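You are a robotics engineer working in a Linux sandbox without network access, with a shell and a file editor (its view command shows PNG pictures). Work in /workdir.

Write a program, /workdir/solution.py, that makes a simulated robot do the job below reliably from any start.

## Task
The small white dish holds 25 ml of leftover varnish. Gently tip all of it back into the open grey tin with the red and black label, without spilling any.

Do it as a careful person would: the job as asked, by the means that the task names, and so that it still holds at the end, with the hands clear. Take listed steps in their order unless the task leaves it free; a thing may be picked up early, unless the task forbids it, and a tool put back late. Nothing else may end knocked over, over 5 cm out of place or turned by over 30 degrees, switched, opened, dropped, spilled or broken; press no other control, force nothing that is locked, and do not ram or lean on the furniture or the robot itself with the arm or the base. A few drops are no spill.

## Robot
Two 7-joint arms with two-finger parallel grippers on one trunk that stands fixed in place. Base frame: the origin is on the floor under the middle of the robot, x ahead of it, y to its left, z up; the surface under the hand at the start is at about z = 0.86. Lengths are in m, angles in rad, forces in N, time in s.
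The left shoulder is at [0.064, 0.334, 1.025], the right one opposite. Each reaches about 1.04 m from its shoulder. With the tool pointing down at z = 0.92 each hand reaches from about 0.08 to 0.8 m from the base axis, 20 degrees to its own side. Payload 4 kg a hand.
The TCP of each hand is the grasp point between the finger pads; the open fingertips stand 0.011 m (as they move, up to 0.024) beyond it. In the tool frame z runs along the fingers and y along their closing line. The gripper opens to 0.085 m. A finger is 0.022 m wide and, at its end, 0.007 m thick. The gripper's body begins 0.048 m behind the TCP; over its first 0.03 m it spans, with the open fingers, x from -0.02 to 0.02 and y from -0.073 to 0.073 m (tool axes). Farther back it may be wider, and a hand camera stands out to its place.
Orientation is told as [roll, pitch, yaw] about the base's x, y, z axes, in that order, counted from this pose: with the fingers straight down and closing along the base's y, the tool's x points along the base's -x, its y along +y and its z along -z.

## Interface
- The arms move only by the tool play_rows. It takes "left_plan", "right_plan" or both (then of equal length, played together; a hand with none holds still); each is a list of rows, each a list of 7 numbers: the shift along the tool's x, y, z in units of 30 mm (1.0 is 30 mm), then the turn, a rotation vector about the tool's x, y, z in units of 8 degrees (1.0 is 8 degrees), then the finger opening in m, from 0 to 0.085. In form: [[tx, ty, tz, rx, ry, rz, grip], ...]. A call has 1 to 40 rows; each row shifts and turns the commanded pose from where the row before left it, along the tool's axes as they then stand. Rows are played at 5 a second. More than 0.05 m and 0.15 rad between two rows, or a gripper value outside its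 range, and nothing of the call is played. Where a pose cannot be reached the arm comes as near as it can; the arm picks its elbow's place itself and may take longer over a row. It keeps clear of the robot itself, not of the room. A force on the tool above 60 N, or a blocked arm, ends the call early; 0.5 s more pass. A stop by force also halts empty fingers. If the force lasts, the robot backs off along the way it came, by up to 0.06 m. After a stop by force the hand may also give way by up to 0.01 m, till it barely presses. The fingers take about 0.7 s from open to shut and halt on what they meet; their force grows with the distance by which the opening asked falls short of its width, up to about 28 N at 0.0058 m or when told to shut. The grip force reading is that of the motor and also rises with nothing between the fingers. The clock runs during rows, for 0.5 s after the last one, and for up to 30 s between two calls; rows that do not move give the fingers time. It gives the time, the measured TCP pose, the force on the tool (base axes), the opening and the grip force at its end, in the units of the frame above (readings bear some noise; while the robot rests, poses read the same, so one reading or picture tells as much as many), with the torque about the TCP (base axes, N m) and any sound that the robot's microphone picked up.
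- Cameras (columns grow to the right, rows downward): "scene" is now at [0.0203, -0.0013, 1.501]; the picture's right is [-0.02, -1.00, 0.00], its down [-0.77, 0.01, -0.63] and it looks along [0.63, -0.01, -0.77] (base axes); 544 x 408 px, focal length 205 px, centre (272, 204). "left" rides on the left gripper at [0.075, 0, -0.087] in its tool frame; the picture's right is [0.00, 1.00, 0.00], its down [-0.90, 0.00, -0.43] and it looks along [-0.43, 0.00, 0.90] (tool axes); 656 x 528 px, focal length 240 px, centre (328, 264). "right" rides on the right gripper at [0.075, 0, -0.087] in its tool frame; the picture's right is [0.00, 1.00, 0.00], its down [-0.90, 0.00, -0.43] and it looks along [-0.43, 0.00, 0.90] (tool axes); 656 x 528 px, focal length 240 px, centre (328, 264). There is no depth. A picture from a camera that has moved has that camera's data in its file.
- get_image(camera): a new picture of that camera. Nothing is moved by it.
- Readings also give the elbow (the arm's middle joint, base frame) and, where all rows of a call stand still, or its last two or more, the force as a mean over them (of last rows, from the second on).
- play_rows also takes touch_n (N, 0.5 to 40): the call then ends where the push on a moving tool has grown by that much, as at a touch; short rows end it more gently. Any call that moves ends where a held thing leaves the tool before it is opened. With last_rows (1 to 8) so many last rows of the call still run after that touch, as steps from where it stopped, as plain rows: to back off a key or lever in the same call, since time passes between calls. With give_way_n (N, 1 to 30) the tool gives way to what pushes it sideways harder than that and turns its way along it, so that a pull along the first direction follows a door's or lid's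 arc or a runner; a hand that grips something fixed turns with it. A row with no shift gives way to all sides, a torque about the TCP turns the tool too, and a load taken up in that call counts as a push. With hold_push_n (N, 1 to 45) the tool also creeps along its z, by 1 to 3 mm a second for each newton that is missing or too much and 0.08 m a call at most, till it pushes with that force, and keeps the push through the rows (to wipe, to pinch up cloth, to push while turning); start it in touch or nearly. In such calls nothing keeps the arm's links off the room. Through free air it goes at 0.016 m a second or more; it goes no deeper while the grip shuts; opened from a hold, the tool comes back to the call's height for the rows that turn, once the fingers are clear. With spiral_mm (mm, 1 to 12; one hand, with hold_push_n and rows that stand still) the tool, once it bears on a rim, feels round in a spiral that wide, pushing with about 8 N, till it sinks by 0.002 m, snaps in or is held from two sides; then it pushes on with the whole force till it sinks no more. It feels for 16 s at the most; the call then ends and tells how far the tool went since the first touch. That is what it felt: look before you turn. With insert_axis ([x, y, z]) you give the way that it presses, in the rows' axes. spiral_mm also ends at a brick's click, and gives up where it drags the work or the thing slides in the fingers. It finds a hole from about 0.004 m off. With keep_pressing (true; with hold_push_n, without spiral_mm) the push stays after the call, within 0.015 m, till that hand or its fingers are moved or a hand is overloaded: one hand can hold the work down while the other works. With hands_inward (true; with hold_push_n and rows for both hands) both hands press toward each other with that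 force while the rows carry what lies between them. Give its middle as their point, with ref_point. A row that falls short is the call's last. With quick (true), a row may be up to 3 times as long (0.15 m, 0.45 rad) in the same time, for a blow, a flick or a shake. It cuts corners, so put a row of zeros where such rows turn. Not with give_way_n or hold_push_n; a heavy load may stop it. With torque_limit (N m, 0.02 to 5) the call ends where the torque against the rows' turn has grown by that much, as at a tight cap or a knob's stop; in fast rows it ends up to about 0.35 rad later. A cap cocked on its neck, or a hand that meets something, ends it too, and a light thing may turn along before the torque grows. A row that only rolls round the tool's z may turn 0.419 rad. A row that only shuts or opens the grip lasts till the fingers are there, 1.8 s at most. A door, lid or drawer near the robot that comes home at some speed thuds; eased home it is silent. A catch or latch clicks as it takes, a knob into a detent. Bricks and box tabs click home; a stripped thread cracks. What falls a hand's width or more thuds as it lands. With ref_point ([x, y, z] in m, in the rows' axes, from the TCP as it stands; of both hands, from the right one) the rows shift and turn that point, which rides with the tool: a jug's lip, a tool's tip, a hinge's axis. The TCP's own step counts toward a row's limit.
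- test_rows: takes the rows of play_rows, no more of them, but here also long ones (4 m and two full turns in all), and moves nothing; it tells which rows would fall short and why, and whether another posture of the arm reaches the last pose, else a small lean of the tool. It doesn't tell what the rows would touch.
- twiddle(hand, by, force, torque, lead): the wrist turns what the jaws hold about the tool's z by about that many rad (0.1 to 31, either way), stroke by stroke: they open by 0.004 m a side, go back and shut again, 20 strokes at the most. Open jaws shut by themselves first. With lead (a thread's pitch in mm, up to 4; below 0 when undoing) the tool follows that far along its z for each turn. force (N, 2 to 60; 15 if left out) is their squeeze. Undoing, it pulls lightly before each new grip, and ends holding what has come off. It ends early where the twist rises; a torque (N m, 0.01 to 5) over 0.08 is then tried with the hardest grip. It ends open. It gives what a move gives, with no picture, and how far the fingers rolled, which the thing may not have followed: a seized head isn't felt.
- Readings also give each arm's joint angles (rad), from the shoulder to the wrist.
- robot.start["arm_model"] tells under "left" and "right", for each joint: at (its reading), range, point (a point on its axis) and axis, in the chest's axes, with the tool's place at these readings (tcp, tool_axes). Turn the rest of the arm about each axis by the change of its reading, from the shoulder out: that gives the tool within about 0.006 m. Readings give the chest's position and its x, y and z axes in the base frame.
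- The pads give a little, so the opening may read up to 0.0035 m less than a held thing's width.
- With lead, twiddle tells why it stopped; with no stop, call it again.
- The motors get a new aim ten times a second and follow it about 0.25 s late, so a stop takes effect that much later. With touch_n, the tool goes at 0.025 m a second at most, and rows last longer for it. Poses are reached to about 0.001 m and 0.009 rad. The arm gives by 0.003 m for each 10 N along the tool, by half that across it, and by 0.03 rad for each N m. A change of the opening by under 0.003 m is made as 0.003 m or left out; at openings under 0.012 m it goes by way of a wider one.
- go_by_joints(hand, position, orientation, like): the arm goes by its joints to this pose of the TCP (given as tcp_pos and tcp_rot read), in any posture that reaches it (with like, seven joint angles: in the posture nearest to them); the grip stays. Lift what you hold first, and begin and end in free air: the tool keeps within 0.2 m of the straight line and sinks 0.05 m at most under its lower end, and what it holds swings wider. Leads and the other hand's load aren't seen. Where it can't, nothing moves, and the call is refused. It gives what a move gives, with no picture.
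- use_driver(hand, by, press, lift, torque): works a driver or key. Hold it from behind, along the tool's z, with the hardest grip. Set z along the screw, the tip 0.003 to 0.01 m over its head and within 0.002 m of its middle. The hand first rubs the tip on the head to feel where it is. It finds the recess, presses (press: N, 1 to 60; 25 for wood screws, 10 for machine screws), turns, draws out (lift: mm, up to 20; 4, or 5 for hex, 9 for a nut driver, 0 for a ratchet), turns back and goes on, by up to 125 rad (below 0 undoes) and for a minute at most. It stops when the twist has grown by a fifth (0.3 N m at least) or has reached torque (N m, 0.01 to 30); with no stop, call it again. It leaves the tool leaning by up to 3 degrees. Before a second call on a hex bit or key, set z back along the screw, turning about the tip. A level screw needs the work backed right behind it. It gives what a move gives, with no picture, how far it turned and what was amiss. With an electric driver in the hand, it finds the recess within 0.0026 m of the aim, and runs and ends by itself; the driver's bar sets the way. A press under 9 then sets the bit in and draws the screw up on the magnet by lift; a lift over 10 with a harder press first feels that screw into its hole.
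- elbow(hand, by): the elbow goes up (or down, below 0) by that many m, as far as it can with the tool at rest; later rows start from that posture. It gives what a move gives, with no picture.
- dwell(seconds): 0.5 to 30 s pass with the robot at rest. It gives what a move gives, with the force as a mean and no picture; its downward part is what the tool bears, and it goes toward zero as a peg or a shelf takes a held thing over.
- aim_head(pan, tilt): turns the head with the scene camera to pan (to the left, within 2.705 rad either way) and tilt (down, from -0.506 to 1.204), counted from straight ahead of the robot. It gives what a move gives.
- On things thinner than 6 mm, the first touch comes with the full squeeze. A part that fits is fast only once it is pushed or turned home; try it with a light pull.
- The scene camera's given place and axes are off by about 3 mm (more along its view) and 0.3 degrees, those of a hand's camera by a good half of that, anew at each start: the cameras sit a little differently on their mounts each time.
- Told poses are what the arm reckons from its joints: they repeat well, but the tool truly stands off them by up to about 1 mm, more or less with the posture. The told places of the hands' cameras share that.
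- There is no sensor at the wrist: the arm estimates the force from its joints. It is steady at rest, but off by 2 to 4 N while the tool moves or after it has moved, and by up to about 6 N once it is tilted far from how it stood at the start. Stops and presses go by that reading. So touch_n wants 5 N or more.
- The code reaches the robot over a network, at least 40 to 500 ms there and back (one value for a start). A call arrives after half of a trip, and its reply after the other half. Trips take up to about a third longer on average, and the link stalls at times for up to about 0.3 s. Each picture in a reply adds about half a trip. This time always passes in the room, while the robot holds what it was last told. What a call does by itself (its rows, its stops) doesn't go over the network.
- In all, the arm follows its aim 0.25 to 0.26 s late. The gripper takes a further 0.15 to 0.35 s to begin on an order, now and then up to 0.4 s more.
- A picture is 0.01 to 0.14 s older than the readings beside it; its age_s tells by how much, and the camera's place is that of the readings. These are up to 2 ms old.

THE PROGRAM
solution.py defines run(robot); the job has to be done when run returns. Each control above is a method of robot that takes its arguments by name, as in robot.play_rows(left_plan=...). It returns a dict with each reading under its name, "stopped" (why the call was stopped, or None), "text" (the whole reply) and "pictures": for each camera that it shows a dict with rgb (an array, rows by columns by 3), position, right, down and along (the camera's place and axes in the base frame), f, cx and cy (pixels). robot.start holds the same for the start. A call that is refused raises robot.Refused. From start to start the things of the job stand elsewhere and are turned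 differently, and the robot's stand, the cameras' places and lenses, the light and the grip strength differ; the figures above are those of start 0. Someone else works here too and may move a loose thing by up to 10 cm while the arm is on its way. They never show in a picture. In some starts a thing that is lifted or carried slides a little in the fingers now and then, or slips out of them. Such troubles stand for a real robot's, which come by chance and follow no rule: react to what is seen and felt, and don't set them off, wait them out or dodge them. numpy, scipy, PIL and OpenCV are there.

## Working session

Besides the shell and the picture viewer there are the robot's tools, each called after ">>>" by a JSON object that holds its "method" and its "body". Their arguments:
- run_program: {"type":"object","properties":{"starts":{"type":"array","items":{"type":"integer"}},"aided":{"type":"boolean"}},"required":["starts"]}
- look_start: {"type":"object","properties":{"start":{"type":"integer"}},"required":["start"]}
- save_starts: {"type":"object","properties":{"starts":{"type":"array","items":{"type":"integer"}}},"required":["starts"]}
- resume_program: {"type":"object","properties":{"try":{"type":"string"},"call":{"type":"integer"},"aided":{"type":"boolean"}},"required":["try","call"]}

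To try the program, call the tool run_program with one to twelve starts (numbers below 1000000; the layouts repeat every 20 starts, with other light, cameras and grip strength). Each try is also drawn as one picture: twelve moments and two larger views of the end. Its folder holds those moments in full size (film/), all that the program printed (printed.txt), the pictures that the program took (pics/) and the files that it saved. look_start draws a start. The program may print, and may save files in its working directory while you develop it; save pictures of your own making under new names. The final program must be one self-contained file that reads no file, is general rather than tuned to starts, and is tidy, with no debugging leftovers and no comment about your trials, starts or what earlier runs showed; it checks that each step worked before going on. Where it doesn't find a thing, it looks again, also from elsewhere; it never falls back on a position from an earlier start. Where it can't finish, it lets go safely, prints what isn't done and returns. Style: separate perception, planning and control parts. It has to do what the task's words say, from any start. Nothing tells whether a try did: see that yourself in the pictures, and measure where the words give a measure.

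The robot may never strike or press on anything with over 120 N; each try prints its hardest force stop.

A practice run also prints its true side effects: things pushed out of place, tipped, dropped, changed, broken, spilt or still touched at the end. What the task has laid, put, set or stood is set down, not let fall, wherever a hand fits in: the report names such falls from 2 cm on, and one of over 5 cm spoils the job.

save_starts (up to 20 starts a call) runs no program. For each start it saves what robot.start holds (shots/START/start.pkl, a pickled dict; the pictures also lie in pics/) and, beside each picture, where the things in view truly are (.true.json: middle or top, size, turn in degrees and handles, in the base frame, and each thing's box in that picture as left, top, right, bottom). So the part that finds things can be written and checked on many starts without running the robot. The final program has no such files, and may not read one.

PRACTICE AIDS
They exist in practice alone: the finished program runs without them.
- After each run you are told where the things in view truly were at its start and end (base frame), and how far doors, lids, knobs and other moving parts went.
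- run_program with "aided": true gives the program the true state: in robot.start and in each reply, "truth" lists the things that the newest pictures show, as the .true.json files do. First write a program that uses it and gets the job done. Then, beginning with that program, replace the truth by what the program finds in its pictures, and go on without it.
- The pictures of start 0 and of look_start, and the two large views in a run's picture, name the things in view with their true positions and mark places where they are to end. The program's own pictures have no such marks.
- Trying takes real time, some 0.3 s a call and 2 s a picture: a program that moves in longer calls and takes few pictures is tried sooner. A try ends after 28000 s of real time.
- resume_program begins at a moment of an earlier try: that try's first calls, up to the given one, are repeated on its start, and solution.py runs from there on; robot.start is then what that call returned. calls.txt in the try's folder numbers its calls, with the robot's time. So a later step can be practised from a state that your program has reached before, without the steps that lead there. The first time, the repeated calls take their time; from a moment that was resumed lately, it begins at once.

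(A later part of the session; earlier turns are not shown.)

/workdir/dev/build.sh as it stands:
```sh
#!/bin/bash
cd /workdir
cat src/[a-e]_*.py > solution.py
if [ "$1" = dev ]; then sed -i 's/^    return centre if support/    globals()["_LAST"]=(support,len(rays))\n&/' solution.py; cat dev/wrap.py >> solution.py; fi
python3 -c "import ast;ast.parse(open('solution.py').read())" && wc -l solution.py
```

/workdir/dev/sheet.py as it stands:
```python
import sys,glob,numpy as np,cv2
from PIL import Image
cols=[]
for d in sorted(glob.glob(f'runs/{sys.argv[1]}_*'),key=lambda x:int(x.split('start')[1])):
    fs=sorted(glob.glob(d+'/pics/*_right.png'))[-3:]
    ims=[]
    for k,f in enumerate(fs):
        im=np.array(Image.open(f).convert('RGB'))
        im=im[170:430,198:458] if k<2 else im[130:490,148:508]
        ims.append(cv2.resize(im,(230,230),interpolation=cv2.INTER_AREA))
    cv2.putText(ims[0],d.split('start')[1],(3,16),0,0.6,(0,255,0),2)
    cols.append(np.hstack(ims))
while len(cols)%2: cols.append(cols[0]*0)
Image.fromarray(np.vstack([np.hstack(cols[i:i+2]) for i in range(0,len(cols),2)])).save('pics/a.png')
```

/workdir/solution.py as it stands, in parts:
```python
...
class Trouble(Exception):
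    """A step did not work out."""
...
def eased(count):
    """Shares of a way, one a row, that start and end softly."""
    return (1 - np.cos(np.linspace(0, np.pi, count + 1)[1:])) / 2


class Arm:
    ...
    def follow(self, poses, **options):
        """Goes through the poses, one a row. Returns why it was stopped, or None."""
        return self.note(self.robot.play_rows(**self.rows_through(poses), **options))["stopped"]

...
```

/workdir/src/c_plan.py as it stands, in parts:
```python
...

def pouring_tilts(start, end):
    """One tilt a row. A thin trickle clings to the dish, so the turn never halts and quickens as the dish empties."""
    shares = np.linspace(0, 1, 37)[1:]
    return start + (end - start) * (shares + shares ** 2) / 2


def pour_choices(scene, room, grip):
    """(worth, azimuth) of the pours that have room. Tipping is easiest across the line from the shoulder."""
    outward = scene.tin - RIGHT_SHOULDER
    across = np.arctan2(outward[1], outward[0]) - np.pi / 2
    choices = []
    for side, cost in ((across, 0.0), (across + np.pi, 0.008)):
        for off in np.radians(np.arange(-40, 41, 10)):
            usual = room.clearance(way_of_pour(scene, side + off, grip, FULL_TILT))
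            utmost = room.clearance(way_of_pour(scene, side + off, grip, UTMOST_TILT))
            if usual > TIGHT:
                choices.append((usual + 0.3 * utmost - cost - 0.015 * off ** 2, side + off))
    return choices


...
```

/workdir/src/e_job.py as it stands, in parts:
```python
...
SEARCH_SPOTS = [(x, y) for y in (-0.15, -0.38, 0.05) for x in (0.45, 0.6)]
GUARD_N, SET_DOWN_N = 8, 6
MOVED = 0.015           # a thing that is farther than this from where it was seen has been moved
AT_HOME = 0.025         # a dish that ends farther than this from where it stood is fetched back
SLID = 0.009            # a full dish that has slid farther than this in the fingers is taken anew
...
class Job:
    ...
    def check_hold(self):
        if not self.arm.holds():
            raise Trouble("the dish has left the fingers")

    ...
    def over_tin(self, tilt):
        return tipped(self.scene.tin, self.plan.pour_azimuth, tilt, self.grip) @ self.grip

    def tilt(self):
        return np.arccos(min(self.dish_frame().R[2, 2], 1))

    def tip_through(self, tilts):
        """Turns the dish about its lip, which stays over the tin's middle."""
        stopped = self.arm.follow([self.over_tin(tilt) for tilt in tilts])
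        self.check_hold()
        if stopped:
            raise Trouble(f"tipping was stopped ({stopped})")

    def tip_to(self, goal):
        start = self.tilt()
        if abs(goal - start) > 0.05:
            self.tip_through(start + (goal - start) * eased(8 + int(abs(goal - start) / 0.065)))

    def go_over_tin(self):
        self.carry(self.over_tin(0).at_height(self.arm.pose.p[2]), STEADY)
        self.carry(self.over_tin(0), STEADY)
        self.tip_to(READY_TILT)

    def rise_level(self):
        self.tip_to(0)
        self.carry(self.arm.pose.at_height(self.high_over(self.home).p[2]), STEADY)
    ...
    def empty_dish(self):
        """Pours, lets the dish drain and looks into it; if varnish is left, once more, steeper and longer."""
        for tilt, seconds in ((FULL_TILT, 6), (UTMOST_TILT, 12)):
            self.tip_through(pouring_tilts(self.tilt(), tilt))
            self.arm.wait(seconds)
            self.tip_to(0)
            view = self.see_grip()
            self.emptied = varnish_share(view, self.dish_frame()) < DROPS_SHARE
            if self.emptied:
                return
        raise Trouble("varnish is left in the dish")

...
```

```bash
cd /workdir; cp -r src dev/src_v2; python3 - <<'E'
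import re
p='src/c_plan.py'; s=open(p).read()
a=s.index('def pouring_tilts'); b=s.index('def pour_choices')
s=s[:a]+s[b:]; open(p,'w').write(s)
p='src/e_job.py'; s=open(p).read()
a=s.index('    def tip_through'); b=s.index('    def go_over_tin')
s=s[:a]+'''    def tip_to(self, goal):
        """Turns the dish about its lip over the tin's middle: in one unbroken sweep, as a slow trickle dribbles."""
        start = self.tilt()
        if abs(goal - start) < 0.05:
            return
        tilts = start + (goal - start) * eased(8 + int(abs(goal - start) / TILT_PER_ROW))
        stopped = self.arm.follow([self.over_tin(tilt) for tilt in tilts])
        self.check_hold()
        if stopped:
            raise Trouble(f"tipping was stopped ({stopped})")

'''+s[b:]
s=s.replace("self.tip_through(pouring_tilts(self.tilt(), tilt))","self.tip_to(tilt)")
s=s.replace("GUARD_N, SET_DOWN_N = 8, 6\n","GUARD_N, SET_DOWN_N = 8, 6\nTILT_PER_ROW = 0.068\n")
open(p,'w').write(s)
E
grep -n "tip_through\|pouring_tilts" src/*.py dev/wrap.py; bash dev/build.sh; diff dev/clean_v2.py solution.py; awk 'length>120' solution.py; python3 -c "
import numpy as np
for a,b in((10,102),(0,114),(118,0)):
    n=8+int(np.radians(abs(b-a))/0.068); s=(1-np.cos(np.linspace(0,np.pi,n+1)))/2; t=a+(b-a)*s
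    print(n,[(round(x),round(r)) for x,r in zip(t[1:],np.diff(t)*5)][2::3])"
```

```text
873 solution.py
423,428d422
< def pouring_tilts(start, end):
<     """One tilt a row. A thin trickle clings to the dish, so the turn never halts and quickens as the dish empties."""
<     shares = np.linspace(0, 1, 37)[1:]
<     return start + (end - start) * (shares + shares ** 2) / 2
< 
< 
601a596
> TILT_PER_ROW = 0.068
764,765c759,764
<     def tip_through(self, tilts):
<         """Turns the dish about its lip, which stays over the tin's middle."""
---
>     def tip_to(self, goal):
>         """Turns the dish about its lip over the tin's middle: in one unbroken sweep, as a slow trickle dribbles."""
>         start = self.tilt()
>         if abs(goal - start) < 0.05:
>             return
>         tilts = start + (goal - start) * eased(8 + int(abs(goal - start) / TILT_PER_ROW))
771,775d769
<     def tip_to(self, goal):
<         start = self.tilt()
<         if abs(goal - start) > 0.05:
<             self.tip_through(start + (goal - start) * eased(8 + int(abs(goal - start) / 0.065)))
< 
807c801
<             self.tip_through(pouring_tilts(self.tilt(), tilt))
---
>             self.tip_to(tilt)
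31 [(12, 6), (18, 12), (28, 18), (40, 21), (54, 23), (68, 23), (80, 20), (91, 16), (98, 10), (102, 4)]
37 [(2, 5), (7, 11), (16, 16), (27, 20), (40, 23), (55, 24), (69, 24), (83, 22), (95, 19), (104, 14), (111, 9), (114, 3)]
38 [(116, -5), (111, -11), (102, -16), (91, -20), (78, -23), (64, -24), (49, -24), (35, -23), (23, -20), (12, -16), (5, -11), (1, -5)]
```

>>> {"method": "run_program", "body": {"starts": [600000,611101,622202,633303,644404,655505,666606,677707,688808,699909]}}

```text
start 600000: the program ran to its end; ended at 128 s after 49 calls; force stops 0; side effects: none; picture: runs/057_start600000/film.png
truly, at the start (base frame, m): glue dish middle [0.499, -0.11, 0.881], turned 115.0 degrees; polyurethane tin middle [0.357, -0.171, 0.926], turned -137.0 degrees; clamp trigger middle [0.401, -0.413, 0.948], turned to -0.0 degrees (shut 0.0, open 22.0); clamp release lever middle [0.435, -0.407, 0.948], turned to -0.0 degrees (shut 0.0, open 14.0); sliding jaw middle [0.439, -0.444, 0.953], slid to -0.0 (shut -0.04, open 0.15); clamp trigger middle [0.313, -0.429, 0.942], turned to -0.0 degrees (shut 0.0, open 22.0); sander switch middle [0.307, -0.08, 0.999], slid to -0.004 (shut -0.004, open 0.004); clamp release lever middle [0.346, -0.432, 0.931], turned to -0.0 degrees (shut 0.0, open 14.0); green-jawed bar clamp middle [0.345, -0.456, 0.904], turned 70.0 degrees; clamp trigger middle [0.46, -0.373, 0.925], turned to -0.0 degrees (shut 0.0, open 22.0); black-jawed bar clamp middle [0.4, -0.433, 0.915], turned 60.0 degrees; sliding jaw middle [0.337, -0.468, 0.927], slid to -0.0 (shut -0.05, open 0.14); speed dial middle [0.238, 0.003, 1.012], turned to 100.0 degrees (shut 0.0, open 200.0); block plane middle [0.3, -0.347, 0.926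], turned 33.0 degrees; beer caddy middle [0.392, 0.206, 0.942], turned 32.0 degrees; clamp release lever middle [0.495, -0.373, 0.92], turned to -0.0 degrees (shut 0.0, open 14.0)
truly, at the end (base frame, m): glue dish middle [0.499, -0.109, 0.881], turned 115.0 degrees; polyurethane tin middle [0.357, -0.171, 0.926], turned -137.0 degrees; glue cap middle [0.447, 0.522, 1.097], turned 28.0 degrees; sander switch middle [0.307, -0.08, 0.999], slid to -0.004 (shut -0.004, open 0.004); black-jawed bar clamp middle [0.491, -0.381, 0.945], turned 79.0 degrees; green-jawed bar clamp middle [0.554, -0.359, 0.913], turned 68.0 degrees; wood shaving middle [0.418, -0.075, 0.871], turned 120.0 degrees; black-jawed bar clamp middle [0.502, -0.359, 0.895], turned 79.0 degrees; mains adapter middle [0.632, -0.147, 0.88], turned 82.0 degrees; wood shaving middle [0.553, 0.002, 0.871], turned 175.0 degrees; bottle cap middle [0.706, 0.401, 1.09], turned -23.0 degrees; speed dial middle [0.238, 0.003, 1.012], turned to 100.0 degrees (shut 0.0, open 200.0); wood glue bottle middle [0.447, 0.522, 0.974], turned 28.0 degrees; orbital sander middle [0.255, -0.019, 0.951], turned 128.0 degrees; bottle cap middle [0.717, 0.335, 1.09], turned -70.0 degrees; black-jawed bar clamp middle [0.4, -0.433, 0.915], turned 60.0 degrees
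truly, parts that move: clamp trigger turns from 0 (shut) to 22 (open) degrees: -0 at the start, -0 to -0 on the way, -0 at the end; clamp release lever turns from 0 (shut) to 14 (open) degrees: -0 at the start, -0 to -0 on the way, -0 at the end; sliding jaw slides from -40 (shut) to 150 (open) mm: -0 at the start, -0 to -0 on the way, 0 at the end; clamp trigger turns from 0 (shut) to 22 (open) degrees: -0 at the start, -0 to -0 on the way, -0 at the end; sander switch slides from -4 (shut) to 4 (open) mm: -4 at the start, -4 to -4 on the way, -4 at the end; clamp release lever turns from 0 (shut) to 14 (open) degrees: -0 at the start, -0 to -0 on the way, -0 at the end; clamp trigger turns from 0 (shut) to 22 (open) degrees: -0 at the start, -0 to -0 on the way, -0 at the end; sliding jaw slides from -50 (shut) to 140 (open) mm: -0 at the start, -0 to -0 on the way, -0 at the end
Done: the varnish is in the tin and the dish stands in its place.

start 611101: the program ran to its end; ended at 113 s after 51 calls; force stops 0; side effects: none; picture: runs/057_start611101/film.png
truly, at the start (base frame, m): glue dish middle [0.543, -0.018, 0.881], turned 0.0 degrees; polyurethane tin middle [0.357, -0.121, 0.926], turned -137.0 degrees; speed dial middle [0.238, 0.053, 1.012], turned to 100.0 degrees (shut 0.0, open 200.0); sander switch middle [0.307, -0.029, 0.999], slid to -0.004 (shut -0.004, open 0.004); orbital sander middle [0.255, 0.031, 0.951], turned 128.0 degrees; beer caddy middle [0.392, 0.256, 0.942], turned 32.0 degrees; dust box middle [0.209, 0.09, 0.912], turned 128.0 degrees; plywood work board middle [0.424, 0.1, 0.863], turned 90.0 degrees; green-jawed bar clamp middle [0.345, -0.406, 0.904], turned 70.0 degrees; sanding pad middle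 [0.275, 0.005, 0.872], turned to 0.0 degrees (shut 0.0, open 360.0); block plane middle [0.3, -0.297, 0.926], turned 33.0 degrees; wood shaving middle [0.418, -0.024, 0.871], turned 120.0 degrees; clamp trigger middle [0.401, -0.363, 0.948], turned to -0.0 degrees (shut 0.0, open 22.0); clamp trigger middle [0.313, -0.379, 0.942], turned to -0.0 degrees (shut 0.0, open 22.0); clamp release lever middle [0.435, -0.356, 0.948], turned to -0.0 degrees (shut 0.0, open 14.0); cardboard box lid middle [0.307, -0.3, 0.904], turned to -0.0 degrees (shut 0.0, open 150.0)
truly, at the end (base frame, m): glue dish middle [0.543, -0.017, 0.881], turned 2.0 degrees; polyurethane tin middle [0.357, -0.121, 0.926], turned -137.0 degrees; wood shaving middle [0.553, 0.052, 0.871], turned 175.0 degrees; wood shaving middle [0.519, 0.054, 0.869], turned -130.0 degrees; glue cap middle [0.447, 0.572, 1.097], turned 28.0 degrees; mains adapter middle [0.632, -0.097, 0.88], turned 82.0 degrees; wood shaving middle [0.616, -0.018, 0.863], turned -20.0 degrees; sander switch middle [0.307, -0.029, 0.999], slid to -0.004 (shut -0.004, open 0.004); wood shaving middle [0.418, -0.024, 0.871], turned 120.0 degrees; green-jawed bar clamp middle [0.554, -0.309, 0.913], turned 68.0 degrees; black-jawed bar clamp middle [0.491, -0.331, 0.945], turned 79.0 degrees; black-jawed bar clamp middle [0.502, -0.308, 0.895], turned 79.0 degrees; barrel plug middle [0.697, -0.054, 0.864], turned 100.0 degrees; spring clamp handle middle [0.63, -0.161, 0.869], turned to -0.0 degrees (shut 0.0, open 34.0); plywood work board middle [0.424, 0.1, 0.863], turned 90.0 degrees; polyurethane tin lid middle [0.68, 0.1, 0.863], turned 90.0 degrees
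truly, parts that move: speed dial turns from 0 (shut) to 200 (open) degrees: 100 at the start, 100 to 100 on the way, 100 at the end; sander switch slides from -4 (shut) to 4 (open) mm: -4 at the start, -4 to -4 on the way, -4 at the end; sanding pad turns from 0 (shut) to 360 (open) degrees: 0 at the start, 0 to 0 on the way, 0 at the end; clamp trigger turns from 0 (shut) to 22 (open) degrees: -0 at the start, -0 to -0 on the way, -0 at the end; clamp trigger turns from 0 (shut) to 22 (open) degrees: -0 at the start, -0 to -0 on the way, -0 at the end; clamp release lever turns from 0 (shut) to 14 (open) degrees: -0 at the start, -0 to -0 on the way, -0 at the end; cardboard box lid turns from 0 (shut) to 150 (open) degrees: -0 at the start, -0 to -0 on the way, -0 at the end; clamp trigger turns from 0 (shut) to 22 (open) degrees: -0 at the start, -0 to -0 on the way, -0 at the end
Done: the varnish is in the tin and the dish stands in its place.

start 622202: the program ran to its end; ended at 113 s after 53 calls; force stops 0; side effects: none; picture: runs/057_start622202/film.png
truly, at the start (base frame, m): glue dish middle [0.505, -0.015, 0.881], turned -79.0 degrees; polyurethane tin middle [0.357, -0.121, 0.926], turned -137.0 degrees; speed dial middle [0.238, 0.053, 1.012], turned to 100.0 degrees (shut 0.0, open 200.0); sander switch middle [0.307, -0.03, 0.999], slid to -0.004 (shut -0.004, open 0.004); orbital sander middle [0.255, 0.031, 0.951], turned 128.0 degrees; beer caddy middle [0.392, 0.256, 0.942], turned 32.0 degrees; green-jawed bar clamp middle [0.345, -0.406, 0.904], turned 70.0 degrees; block plane middle [0.3, -0.297, 0.926], turned 33.0 degrees; black-jawed bar clamp middle [0.4, -0.383, 0.915], turned 60.0 degrees; black-jawed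 bar clamp middle [0.49, -0.331, 0.945], turned 79.0 degrees; clamp trigger middle [0.401, -0.363, 0.948], turned to -0.0 degrees (shut 0.0, open 22.0); cardboard box lid middle [0.307, -0.3, 0.904], turned to -0.0 degrees (shut 0.0, open 150.0); clamp release lever middle [0.435, -0.357, 0.948], turned to -0.0 degrees (shut 0.0, open 14.0); clamp trigger middle [0.313, -0.379, 0.942], turned to -0.0 degrees (shut 0.0, open 22.0); dust box middle [0.209, 0.09, 0.912], turned 128.0 degrees; claw hammer middle [0.346, -0.249, 0.872], turned 4.0 degrees
truly, at the end (base frame, m): glue dish middle [0.507, -0.012, 0.881], turned -70.0 degrees; polyurethane tin middle [0.357, -0.121, 0.926], turned -137.0 degrees; sander switch middle [0.307, -0.03, 0.999], slid to -0.004 (shut -0.004, open 0.004); wood shaving middle [0.519, 0.053, 0.869], turned -130.0 degrees; wood shaving middle [0.553, 0.052, 0.871], turned 175.0 degrees; wood shaving middle [0.418, -0.025, 0.871], turned 120.0 degrees; black-jawed bar clamp middle [0.491, -0.331, 0.945], turned 79.0 degrees; mains adapter middle [0.632, -0.097, 0.88], turned 82.0 degrees; green-jawed bar clamp middle [0.554, -0.309, 0.913], turned 68.0 degrees; speed dial middle [0.238, 0.053, 1.012], turned to 100.0 degrees (shut 0.0, open 200.0); orbital sander middle [0.255, 0.031, 0.951], turned 128.0 degrees; black-jawed bar clamp middle [0.502, -0.309, 0.895], turned 79.0 degrees; plywood work board middle [0.424, 0.1, 0.863], turned 90.0 degrees; beer caddy middle [0.392, 0.256, 0.942], turned 32.0 degrees; bottle cap middle [0.706, 0.451, 1.09], turned -23.0 degrees; spring clamp handle middle [0.63, -0.161, 0.869], turned to -0.0 degrees (shut 0.0, open 34.0)
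truly, parts that move: speed dial turns from 0 (shut) to 200 (open) degrees: 100 at the start, 100 to 100 on the way, 100 at the end; sander switch slides from -4 (shut) to 4 (open) mm: -4 at the start, -4 to -4 on the way, -4 at the end; clamp trigger turns from 0 (shut) to 22 (open) degrees: -0 at the start, -0 to -0 on the way, -0 at the end; cardboard box lid turns from 0 (shut) to 150 (open) degrees: -0 at the start, -0 to -0 on the way, -0 at the end; clamp release lever turns from 0 (shut) to 14 (open) degrees: -0 at the start, -0 to -0 on the way, -0 at the end; clamp trigger turns from 0 (shut) to 22 (open) degrees: -0 at the start, -0 to -0 on the way, -0 at the end; clamp release lever turns from 0 (shut) to 14 (open) degrees: -0 at the start, -0 to -0 on the way, -0 at the end; clamp trigger turns from 0 (shut) to 22 (open) degrees: -0 at the start, -0 to -0 on the way, -0 at the end
Done: the varnish is in the tin and the dish stands in its place.

start 633303: the program ran to its end; ended at 135 s after 49 calls; force stops 0; side effects: none; picture: runs/057_start633303/film.png
truly, at the start (base frame, m): glue dish middle [0.503, -0.131, 0.881], turned 35.0 degrees; polyurethane tin middle [0.357, -0.171, 0.926], turned -137.0 degrees; sander switch middle [0.307, -0.079, 0.999], slid to -0.004 (shut -0.004, open 0.004); beer caddy middle [0.392, 0.206, 0.942], turned 32.0 degrees; speed dial middle [0.238, 0.003, 1.012], turned to 100.0 degrees (shut 0.0, open 200.0); clamp trigger middle [0.401, -0.413, 0.948], turned to -0.0 degrees (shut 0.0, open 22.0); green-jawed bar clamp middle [0.345, -0.456, 0.904], turned 70.0 degrees; clamp release lever middle [0.435, -0.406, 0.948], turned to -0.0 degrees (shut 0.0, open 14.0); black-jawed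 bar clamp middle [0.4, -0.433, 0.915], turned 60.0 degrees; clamp trigger middle [0.313, -0.429, 0.942], turned to -0.0 degrees (shut 0.0, open 22.0); block plane middle [0.3, -0.347, 0.926], turned 33.0 degrees; sliding jaw middle [0.439, -0.443, 0.953], slid to -0.0 (shut -0.04, open 0.15); black-jawed bar clamp middle [0.491, -0.381, 0.945], turned 79.0 degrees; clamp release lever middle [0.346, -0.432, 0.931], turned to -0.0 degrees (shut 0.0, open 14.0); clamp trigger middle [0.46, -0.373, 0.925], turned to -0.0 degrees (shut 0.0, open 22.0); orbital sander middle [0.255, -0.019, 0.951], turned 128.0 degrees
truly, at the end (base frame, m): glue dish middle [0.505, -0.13, 0.881], turned 38.0 degrees; polyurethane tin middle [0.357, -0.171, 0.926], turned -137.0 degrees; glue cap middle [0.447, 0.522, 1.097], turned 28.0 degrees; sander switch middle [0.307, -0.079, 0.999], slid to -0.004 (shut -0.004, open 0.004); black-jawed bar clamp middle [0.491, -0.381, 0.945], turned 79.0 degrees; green-jawed bar clamp middle [0.554, -0.359, 0.913], turned 68.0 degrees; black-jawed bar clamp middle [0.502, -0.358, 0.895], turned 79.0 degrees; mains adapter middle [0.632, -0.147, 0.88], turned 82.0 degrees; wood shaving middle [0.418, -0.074, 0.871], turned 120.0 degrees; black-jawed bar clamp middle [0.4, -0.433, 0.915], turned 60.0 degrees; wood shaving middle [0.553, 0.002, 0.871], turned 175.0 degrees; wood shaving middle [0.616, -0.068, 0.863], turned -20.0 degrees; spring clamp handle middle [0.63, -0.211, 0.869], turned to -0.0 degrees (shut 0.0, open 34.0); orbital sander middle [0.255, -0.019, 0.951], turned 128.0 degrees; bottle cap middle [0.706, 0.402, 1.09], turned -23.0 degrees; adapter lead middle [0.661, -0.255, 0.886]
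truly, parts that move: sander switch slides from -4 (shut) to 4 (open) mm: -4 at the start, -4 to -4 on the way, -4 at the end; speed dial turns from 0 (shut) to 200 (open) degrees: 100 at the start, 100 to 100 on the way, 100 at the end; clamp trigger turns from 0 (shut) to 22 (open) degrees: -0 at the start, -0 to -0 on the way, -0 at the end; clamp release lever turns from 0 (shut) to 14 (open) degrees: -0 at the start, -0 to -0 on the way, -0 at the end; clamp trigger turns from 0 (shut) to 22 (open) degrees: -0 at the start, -0 to -0 on the way, -0 at the end; sliding jaw slides from -40 (shut) to 150 (open) mm: -0 at the start, -0 to -0 on the way, 0 at the end; clamp release lever turns from 0 (shut) to 14 (open) degrees: -0 at the start, -0 to -0 on the way, -0 at the end; clamp trigger turns from 0 (shut) to 22 (open) degrees: -0 at the start, -0 to -0 on the way, -0 at the end
Done: the varnish is in the tin and the dish stands in its place.

start 644404: the program ran to its end; ended at 134 s after 53 calls; force stops 0; side effects: none; picture: runs/057_start644404/film.png
truly, at the start (base frame, m): glue dish middle [0.562, -0.019, 0.881], turned 113.0 degrees; polyurethane tin middle [0.407, -0.121, 0.926], turned -137.0 degrees; speed dial middle [0.288, 0.053, 1.012], turned to 100.0 degrees (shut 0.0, open 200.0); sander switch middle [0.357, -0.03, 0.999], slid to -0.004 (shut -0.004, open 0.004); block plane middle [0.35, -0.297, 0.926], turned 33.0 degrees; green-jawed bar clamp middle [0.395, -0.406, 0.904], turned 70.0 degrees; orbital sander middle [0.305, 0.031, 0.951], turned 128.0 degrees; cardboard box lid middle [0.357, -0.3, 0.904], turned to -0.0 degrees (shut 0.0, open 150.0); beer caddy middle [0.442, 0.256, 0.942], turned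 32.0 degrees; clamp trigger middle [0.363, -0.379, 0.942], turned to -0.0 degrees (shut 0.0, open 22.0); clamp trigger middle [0.451, -0.363, 0.948], turned to -0.0 degrees (shut 0.0, open 22.0); black-jawed bar clamp middle [0.45, -0.383, 0.915], turned 60.0 degrees; dust box middle [0.259, 0.09, 0.912], turned 128.0 degrees; claw hammer middle [0.396, -0.249, 0.872], turned 4.0 degrees; clamp release lever middle [0.396, -0.382, 0.931], turned to -0.0 degrees (shut 0.0, open 14.0); clamp release lever middle [0.485, -0.357, 0.948], turned to -0.0 degrees (shut 0.0, open 14.0)
truly, at the end (base frame, m): glue dish middle [0.561, -0.02, 0.881], turned 110.0 degrees; polyurethane tin middle [0.407, -0.121, 0.926], turned -137.0 degrees; sander switch middle [0.357, -0.03, 0.999], slid to -0.004 (shut -0.004, open 0.004); wood shaving middle [0.569, 0.053, 0.869], turned -130.0 degrees; wood shaving middle [0.603, 0.052, 0.871], turned 175.0 degrees; wood shaving middle [0.468, -0.025, 0.871], turned 120.0 degrees; glue cap middle [0.497, 0.572, 1.097], turned 28.0 degrees; mains adapter middle [0.682, -0.097, 0.88], turned 82.0 degrees; wood shaving middle [0.666, -0.018, 0.863], turned -20.0 degrees; black-jawed bar clamp middle [0.541, -0.331, 0.945], turned 79.0 degrees; green-jawed bar clamp middle [0.604, -0.309, 0.913], turned 68.0 degrees; black-jawed bar clamp middle [0.552, -0.309, 0.895], turned 79.0 degrees; orbital sander middle [0.305, 0.031, 0.951], turned 128.0 degrees; plywood work board middle [0.474, 0.1, 0.863], turned 90.0 degrees; spring clamp handle middle [0.68, -0.161, 0.869], turned to -0.0 degrees (shut 0.0, open 34.0); speed dial middle [0.288, 0.053, 1.012], turned to 100.0 degrees (shut 0.0, open 200.0)
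truly, parts that move: speed dial turns from 0 (shut) to 200 (open) degrees: 100 at the start, 100 to 100 on the way, 100 at the end; sander switch slides from -4 (shut) to 4 (open) mm: -4 at the start, -4 to -4 on the way, -4 at the end; cardboard box lid turns from 0 (shut) to 150 (open) degrees: -0 at the start, -0 to -0 on the way, -0 at the end; clamp trigger turns from 0 (shut) to 22 (open) degrees: -0 at the start, -0 to -0 on the way, -0 at the end; clamp trigger turns from 0 (shut) to 22 (open) degrees: -0 at the start, -0 to -0 on the way, -0 at the end; clamp release lever turns from 0 (shut) to 14 (open) degrees: -0 at the start, -0 to -0 on the way, -0 at the end; clamp release lever turns from 0 (shut) to 14 (open) degrees: -0 at the start, -0 to -0 on the way, -0 at the end; clamp release lever turns from 0 (shut) to 14 (open) degrees: -0 at the start, -0 to -0 on the way, -0 at the end
Done: the varnish is in the tin and the dish stands in its place.

start 655505: the program ran to its end; ended at 121 s after 49 calls; force stops 0; side effects: none; picture: runs/057_start655505/film.png
truly, at the start (base frame, m): glue dish middle [0.491, -0.013, 0.881], turned 67.0 degrees; polyurethane tin middle [0.357, -0.121, 0.926], turned -137.0 degrees; speed dial middle [0.238, 0.053, 1.012], turned to 100.0 degrees (shut 0.0, open 200.0); sander switch middle [0.307, -0.03, 0.999], slid to -0.004 (shut -0.004, open 0.004); beer caddy middle [0.392, 0.256, 0.942], turned 32.0 degrees; orbital sander middle [0.255, 0.031, 0.951], turned 128.0 degrees; green-jawed bar clamp middle [0.345, -0.406, 0.904], turned 70.0 degrees; dust box middle [0.209, 0.09, 0.912], turned 128.0 degrees; block plane middle [0.3, -0.297, 0.926], turned 33.0 degrees; clamp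 trigger middle [0.401, -0.363, 0.948], turned to -0.0 degrees (shut 0.0, open 22.0); black-jawed bar clamp middle [0.4, -0.383, 0.915], turned 60.0 degrees; clamp trigger middle [0.313, -0.379, 0.942], turned to -0.0 degrees (shut 0.0, open 22.0); cardboard box lid middle [0.307, -0.3, 0.904], turned to -0.0 degrees (shut 0.0, open 150.0); plywood work board middle [0.424, 0.1, 0.863], turned 90.0 degrees; clamp release lever middle [0.435, -0.357, 0.948], turned to -0.0 degrees (shut 0.0, open 14.0); black-jawed bar clamp middle [0.49, -0.331, 0.945], turned 79.0 degrees
truly, at the end (base frame, m): glue dish middle [0.491, -0.013, 0.881], turned 67.0 degrees; polyurethane tin middle [0.357, -0.121, 0.926], turned -137.0 degrees; sander switch middle [0.307, -0.03, 0.999], slid to -0.004 (shut -0.004, open 0.004); speed dial middle [0.238, 0.053, 1.012], turned to 100.0 degrees (shut 0.0, open 200.0); wood shaving middle [0.418, -0.025, 0.871], turned 120.0 degrees; wood shaving middle [0.553, 0.052, 0.871], turned 175.0 degrees; orbital sander middle [0.255, 0.031, 0.951], turned 128.0 degrees; black-jawed bar clamp middle [0.491, -0.331, 0.945], turned 79.0 degrees; mains adapter middle [0.632, -0.097, 0.88], turned 82.0 degrees; bottle cap middle [0.706, 0.451, 1.09], turned -23.0 degrees; bottle cap middle [0.717, 0.385, 1.09], turned -70.0 degrees; green-jawed bar clamp middle [0.554, -0.309, 0.913], turned 68.0 degrees; beer caddy middle [0.392, 0.256, 0.942], turned 32.0 degrees; plywood work board middle [0.424, 0.1, 0.863], turned 90.0 degrees; black-jawed bar clamp middle [0.502, -0.309, 0.895], turned 79.0 degrees; wood glue bottle middle [0.447, 0.572, 0.974], turned 28.0 degrees
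truly, parts that move: speed dial turns from 0 (shut) to 200 (open) degrees: 100 at the start, 100 to 100 on the way, 100 at the end; sander switch slides from -4 (shut) to 4 (open) mm: -4 at the start, -4 to -4 on the way, -4 at the end; clamp trigger turns from 0 (shut) to 22 (open) degrees: -0 at the start, -0 to -0 on the way, -0 at the end; clamp trigger turns from 0 (shut) to 22 (open) degrees: -0 at the start, -0 to -0 on the way, -0 at the end; cardboard box lid turns from 0 (shut) to 150 (open) degrees: -0 at the start, -0 to -0 on the way, -0 at the end; clamp release lever turns from 0 (shut) to 14 (open) degrees: -0 at the start, -0 to -0 on the way, -0 at the end; clamp release lever turns from 0 (shut) to 14 (open) degrees: -0 at the start, -0 to -0 on the way, -0 at the end; clamp release lever turns from 0 (shut) to 14 (open) degrees: -0 at the start, -0 to -0 on the way, -0 at the end
Done: the varnish is in the tin and the dish stands in its place.

start 666606: the program ran to its end; ended at 109 s after 49 calls; force stops 0; side effects: none; picture: runs/057_start666606/film.png
truly, at the start (base frame, m): glue dish middle [0.483, -0.012, 0.881], turned 2.0 degrees; polyurethane tin middle [0.357, -0.121, 0.926], turned -137.0 degrees; speed dial middle [0.238, 0.053, 1.012], turned to 100.0 degrees (shut 0.0, open 200.0); sander switch middle [0.307, -0.029, 0.999], slid to -0.004 (shut -0.004, open 0.004); orbital sander middle [0.255, 0.031, 0.951], turned 128.0 degrees; beer caddy middle [0.392, 0.256, 0.942], turned 32.0 degrees; dust box middle [0.209, 0.09, 0.912], turned 128.0 degrees; block plane middle [0.3, -0.297, 0.926], turned 33.0 degrees; green-jawed bar clamp middle [0.345, -0.406, 0.904], turned 70.0 degrees; plywood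 work board middle [0.424, 0.1, 0.863], turned 90.0 degrees; clamp trigger middle [0.313, -0.379, 0.942], turned to -0.0 degrees (shut 0.0, open 22.0); clamp trigger middle [0.401, -0.363, 0.948], turned to -0.0 degrees (shut 0.0, open 22.0); wood shaving middle [0.418, -0.024, 0.871], turned 120.0 degrees; sanding pad middle [0.275, 0.005, 0.872], turned to 0.0 degrees (shut 0.0, open 360.0); cardboard box lid middle [0.307, -0.3, 0.904], turned to -0.0 degrees (shut 0.0, open 150.0); clamp release lever middle [0.435, -0.356, 0.948], turned to -0.0 degrees (shut 0.0, open 14.0)
truly, at the end (base frame, m): glue dish middle [0.484, -0.011, 0.881], turned 3.0 degrees; polyurethane tin middle [0.357, -0.121, 0.926], turned -137.0 degrees; sander switch middle [0.307, -0.029, 0.999], slid to -0.004 (shut -0.004, open 0.004); speed dial middle [0.238, 0.053, 1.012], turned to 100.0 degrees (shut 0.0, open 200.0); wood shaving middle [0.418, -0.024, 0.871], turned 120.0 degrees; orbital sander middle [0.255, 0.031, 0.951], turned 128.0 degrees; wood shaving middle [0.553, 0.052, 0.871], turned 175.0 degrees; black-jawed bar clamp middle [0.491, -0.331, 0.945], turned 79.0 degrees; mains adapter middle [0.632, -0.097, 0.88], turned 82.0 degrees; bottle cap middle [0.706, 0.452, 1.09], turned -23.0 degrees; beer caddy middle [0.392, 0.256, 0.942], turned 32.0 degrees; bottle cap middle [0.717, 0.385, 1.09], turned -70.0 degrees; green-jawed bar clamp middle [0.554, -0.309, 0.913], turned 68.0 degrees; plywood work board middle [0.424, 0.1, 0.863], turned 90.0 degrees; black-jawed bar clamp middle [0.502, -0.308, 0.895], turned 79.0 degrees; wood glue bottle middle [0.447, 0.572, 0.974], turned 28.0 degrees
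truly, parts that move: speed dial turns from 0 (shut) to 200 (open) degrees: 100 at the start, 100 to 100 on the way, 100 at the end; sander switch slides from -4 (shut) to 4 (open) mm: -4 at the start, -4 to -4 on the way, -4 at the end; clamp trigger turns from 0 (shut) to 22 (open) degrees: -0 at the start, -0 to -0 on the way, -0 at the end; clamp trigger turns from 0 (shut) to 22 (open) degrees: -0 at the start, -0 to -0 on the way, -0 at the end; sanding pad turns from 0 (shut) to 360 (open) degrees: 0 at the start, 0 to 0 on the way, 0 at the end; cardboard box lid turns from 0 (shut) to 150 (open) degrees: -0 at the start, -0 to -0 on the way, -0 at the end; clamp release lever turns from 0 (shut) to 14 (open) degrees: -0 at the start, -0 to -0 on the way, -0 at the end; clamp release lever turns from 0 (shut) to 14 (open) degrees: -0 at the start, -0 to -0 on the way, -0 at the end
Done: the varnish is in the tin and the dish stands in its place.

start 677707: the program ran to its end; ended at 113 s after 51 calls; force stops 0; side effects: none; picture: runs/057_start677707/film.png
truly, at the start (base frame, m): glue dish middle [0.515, -0.025, 0.881], turned -13.0 degrees; polyurethane tin middle [0.357, -0.121, 0.926], turned -137.0 degrees; speed dial middle [0.238, 0.053, 1.012], turned to 100.0 degrees (shut 0.0, open 200.0); sander switch middle [0.307, -0.03, 0.999], slid to -0.004 (shut -0.004, open 0.004); orbital sander middle [0.255, 0.031, 0.951], turned 128.0 degrees; beer caddy middle [0.392, 0.256, 0.942], turned 32.0 degrees; green-jawed bar clamp middle [0.345, -0.406, 0.904], turned 70.0 degrees; block plane middle [0.3, -0.297, 0.926], turned 33.0 degrees; black-jawed bar clamp middle [0.4, -0.383, 0.915], turned 60.0 degrees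; clamp trigger middle [0.401, -0.363, 0.948], turned to -0.0 degrees (shut 0.0, open 22.0); cardboard box lid middle [0.307, -0.3, 0.904], turned to -0.0 degrees (shut 0.0, open 150.0); black-jawed bar clamp middle [0.49, -0.331, 0.945], turned 79.0 degrees; clamp release lever middle [0.435, -0.357, 0.948], turned to -0.0 degrees (shut 0.0, open 14.0); clamp trigger middle [0.313, -0.379, 0.942], turned to -0.0 degrees (shut 0.0, open 22.0); dust box middle [0.209, 0.09, 0.912], turned 128.0 degrees; claw hammer middle [0.346, -0.249, 0.872], turned 4.0 degrees
truly, at the end (base frame, m): glue dish middle [0.518, -0.019, 0.881], turned -4.0 degrees; polyurethane tin middle [0.357, -0.121, 0.926], turned -137.0 degrees; sander switch middle [0.307, -0.03, 0.999], slid to -0.004 (shut -0.004, open 0.004); black-jawed bar clamp middle [0.491, -0.331, 0.945], turned 79.0 degrees; wood shaving middle [0.553, 0.052, 0.871], turned 175.0 degrees; wood shaving middle [0.418, -0.025, 0.871], turned 120.0 degrees; mains adapter middle [0.632, -0.097, 0.88], turned 82.0 degrees; green-jawed bar clamp middle [0.554, -0.309, 0.913], turned 68.0 degrees; speed dial middle [0.238, 0.053, 1.012], turned to 100.0 degrees (shut 0.0, open 200.0); black-jawed bar clamp middle [0.502, -0.309, 0.895], turned 79.0 degrees; bottle cap middle [0.706, 0.451, 1.09], turned -23.0 degrees; bottle cap middle [0.717, 0.385, 1.09], turned -70.0 degrees; orbital sander middle [0.255, 0.031, 0.951], turned 128.0 degrees; beer caddy middle [0.392, 0.256, 0.942], turned 32.0 degrees; spring clamp handle middle [0.63, -0.161, 0.869], turned to -0.0 degrees (shut 0.0, open 34.0); wood glue bottle middle [0.447, 0.572, 0.974], turned 28.0 degrees
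truly, parts that move: speed dial turns from 0 (shut) to 200 (open) degrees: 100 at the start, 100 to 100 on the way, 100 at the end; sander switch slides from -4 (shut) to 4 (open) mm: -4 at the start, -4 to -4 on the way, -4 at the end; clamp trigger turns from 0 (shut) to 22 (open) degrees: -0 at the start, -0 to -0 on the way, -0 at the end; cardboard box lid turns from 0 (shut) to 150 (open) degrees: -0 at the start, -0 to -0 on the way, -0 at the end; clamp release lever turns from 0 (shut) to 14 (open) degrees: -0 at the start, -0 to -0 on the way, -0 at the end; clamp trigger turns from 0 (shut) to 22 (open) degrees: -0 at the start, -0 to -0 on the way, -0 at the end; clamp release lever turns from 0 (shut) to 14 (open) degrees: -0 at the start, -0 to -0 on the way, -0 at the end; clamp release lever turns from 0 (shut) to 14 (open) degrees: -0 at the start, -0 to -0 on the way, -0 at the end
Done: the varnish is in the tin and the dish stands in its place.

start 688808: the program ran to its end; ended at 121 s after 59 calls; force stops 0; side effects: none; picture: runs/057_start688808/film.png
truly, at the start (base frame, m): glue dish middle [0.551, -0.033, 0.881], turned 170.0 degrees; polyurethane tin middle [0.407, -0.121, 0.926], turned -137.0 degrees; speed dial middle [0.288, 0.053, 1.012], turned to 100.0 degrees (shut 0.0, open 200.0); sander switch middle [0.357, -0.029, 0.999], slid to -0.004 (shut -0.004, open 0.004); orbital sander middle [0.305, 0.031, 0.951], turned 128.0 degrees; beer caddy middle [0.442, 0.256, 0.942], turned 32.0 degrees; dust box middle [0.259, 0.09, 0.912], turned 128.0 degrees; sanding pad middle [0.325, 0.005, 0.872], turned to 0.0 degrees (shut 0.0, open 360.0); block plane middle [0.35, -0.297, 0.926], turned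 33.0 degrees; plywood work board middle [0.474, 0.1, 0.863], turned 90.0 degrees; green-jawed bar clamp middle [0.395, -0.406, 0.904], turned 70.0 degrees; clamp trigger middle [0.363, -0.379, 0.942], turned to -0.0 degrees (shut 0.0, open 22.0); cardboard box lid middle [0.357, -0.3, 0.904], turned to -0.0 degrees (shut 0.0, open 150.0); wood shaving middle [0.468, -0.024, 0.871], turned 120.0 degrees; clamp trigger middle [0.451, -0.363, 0.948], turned to -0.0 degrees (shut 0.0, open 22.0); clamp release lever middle [0.396, -0.382, 0.931], turned to -0.0 degrees (shut 0.0, open 14.0)
truly, at the end (base frame, m): glue dish middle [0.552, -0.033, 0.881], turned 162.0 degrees; polyurethane tin middle [0.407, -0.121, 0.926], turned -137.0 degrees; sander switch middle [0.357, -0.029, 0.999], slid to -0.004 (shut -0.004, open 0.004); glue cap middle [0.497, 0.572, 1.097], turned 28.0 degrees; wood shaving middle [0.468, -0.024, 0.871], turned 120.0 degrees; black-jawed bar clamp middle [0.541, -0.331, 0.945], turned 79.0 degrees; wood shaving middle [0.569, 0.054, 0.869], turned -130.0 degrees; wood shaving middle [0.603, 0.052, 0.871], turned 175.0 degrees; mains adapter middle [0.682, -0.097, 0.88], turned 82.0 degrees; green-jawed bar clamp middle [0.604, -0.309, 0.913], turned 68.0 degrees; black-jawed bar clamp middle [0.552, -0.308, 0.895], turned 79.0 degrees; orbital sander middle [0.305, 0.031, 0.951], turned 128.0 degrees; speed dial middle [0.288, 0.053, 1.012], turned to 100.0 degrees (shut 0.0, open 200.0); plywood work board middle [0.474, 0.1, 0.863], turned 90.0 degrees; spring clamp handle middle [0.68, -0.161, 0.869], turned to -0.0 degrees (shut 0.0, open 34.0); black-jawed bar clamp middle [0.45, -0.383, 0.915], turned 60.0 degrees
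truly, parts that move: speed dial turns from 0 (shut) to 200 (open) degrees: 100 at the start, 100 to 100 on the way, 100 at the end; sander switch slides from -4 (shut) to 4 (open) mm: -4 at the start, -4 to -4 on the way, -4 at the end; sanding pad turns from 0 (shut) to 360 (open) degrees: 0 at the start, 0 to 0 on the way, 0 at the end; clamp trigger turns from 0 (shut) to 22 (open) degrees: -0 at the start, -0 to -0 on the way, -0 at the end; cardboard box lid turns from 0 (shut) to 150 (open) degrees: -0 at the start, -0 to -0 on the way, -0 at the end; clamp trigger turns from 0 (shut) to 22 (open) degrees: -0 at the start, -0 to -0 on the way, -0 at the end; clamp release lever turns from 0 (shut) to 14 (open) degrees: -0 at the start, -0 to -0 on the way, -0 at the end; clamp release lever turns from 0 (shut) to 14 (open) degrees: -0 at the start, -0 to -0 on the way, -0 at the end
Done: the varnish is in the tin and the dish stands in its place.

start 699909: the program ran to its end; ended at 128 s after 49 calls; force stops 0; side effects: none; picture: runs/057_start699909/film.png
truly, at the start (base frame, m): glue dish middle [0.53, -0.075, 0.881], turned 150.0 degrees; polyurethane tin middle [0.357, -0.121, 0.926], turned -137.0 degrees; speed dial middle [0.238, 0.053, 1.012], turned to 100.0 degrees (shut 0.0, open 200.0); sander switch middle [0.307, -0.029, 0.999], slid to -0.004 (shut -0.004, open 0.004); orbital sander middle [0.255, 0.031, 0.951], turned 128.0 degrees; beer caddy middle [0.392, 0.256, 0.942], turned 32.0 degrees; dust box middle [0.209, 0.09, 0.912], turned 128.0 degrees; plywood work board middle [0.424, 0.1, 0.863], turned 90.0 degrees; sanding pad middle [0.275, 0.005, 0.872], turned to 0.0 degrees (shut 0.0, open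 360.0); block plane middle [0.3, -0.297, 0.926], turned 33.0 degrees; clamp trigger middle [0.313, -0.379, 0.942], turned to -0.0 degrees (shut 0.0, open 22.0); wood shaving middle [0.418, -0.024, 0.871], turned 120.0 degrees; green-jawed bar clamp middle [0.345, -0.406, 0.904], turned 70.0 degrees; clamp trigger middle [0.401, -0.363, 0.948], turned to -0.0 degrees (shut 0.0, open 22.0); cardboard box lid middle [0.307, -0.3, 0.904], turned to -0.0 degrees (shut 0.0, open 150.0); clamp release lever middle [0.346, -0.382, 0.931], turned to -0.0 degrees (shut 0.0, open 14.0)
truly, at the end (base frame, m): glue dish middle [0.524, -0.077, 0.881], turned 145.0 degrees; polyurethane tin middle [0.357, -0.121, 0.926], turned -137.0 degrees; black-jawed bar clamp middle [0.491, -0.331, 0.945], turned 79.0 degrees; sander switch middle [0.307, -0.029, 0.999], slid to -0.004 (shut -0.004, open 0.004); green-jawed bar clamp middle [0.554, -0.309, 0.913], turned 68.0 degrees; black-jawed bar clamp middle [0.502, -0.308, 0.895], turned 79.0 degrees; mains adapter middle [0.632, -0.097, 0.88], turned 82.0 degrees; wood shaving middle [0.418, -0.024, 0.871], turned 120.0 degrees; wood shaving middle [0.553, 0.052, 0.871], turned 175.0 degrees; spring clamp handle middle [0.63, -0.161, 0.869], turned to -0.0 degrees (shut 0.0, open 34.0); black-jawed bar clamp middle [0.4, -0.383, 0.915], turned 60.0 degrees; bottle cap middle [0.717, 0.385, 1.09], turned -70.0 degrees; adapter lead middle [0.661, -0.205, 0.886]; spring clamp middle [0.648, -0.183, 0.869], turned -145.0 degrees; beer caddy middle [0.392, 0.256, 0.942], turned 32.0 degrees; barrel plug middle [0.697, -0.054, 0.864], turned 100.0 degrees
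truly, parts that move: speed dial turns from 0 (shut) to 200 (open) degrees: 100 at the start, 100 to 100 on the way, 100 at the end; sander switch slides from -4 (shut) to 4 (open) mm: -4 at the start, -4 to -4 on the way, -4 at the end; sanding pad turns from 0 (shut) to 360 (open) degrees: 0 at the start, 0 to 0 on the way, 0 at the end; clamp trigger turns from 0 (shut) to 22 (open) degrees: -0 at the start, -0 to -0 on the way, -0 at the end; clamp trigger turns from 0 (shut) to 22 (open) degrees: -0 at the start, -0 to -0 on the way, -0 at the end; cardboard box lid turns from 0 (shut) to 150 (open) degrees: -0 at the start, -0 to -0 on the way, -0 at the end; clamp release lever turns from 0 (shut) to 14 (open) degrees: -0 at the start, -0 to -0 on the way, -0 at the end; clamp release lever turns from 0 (shut) to 14 (open) degrees: -0 at the start, -0 to -0 on the way, -0 at the end
Done: the varnish is in the tin and the dish stands in its place.
```

```bash
cd /workdir; cp solution.py dev/clean_v3.py; md5sum solution.py; python3 dev/sheet.py 057
```

```text
95b2371804f7730655e63e7908581b0a  solution.py
```

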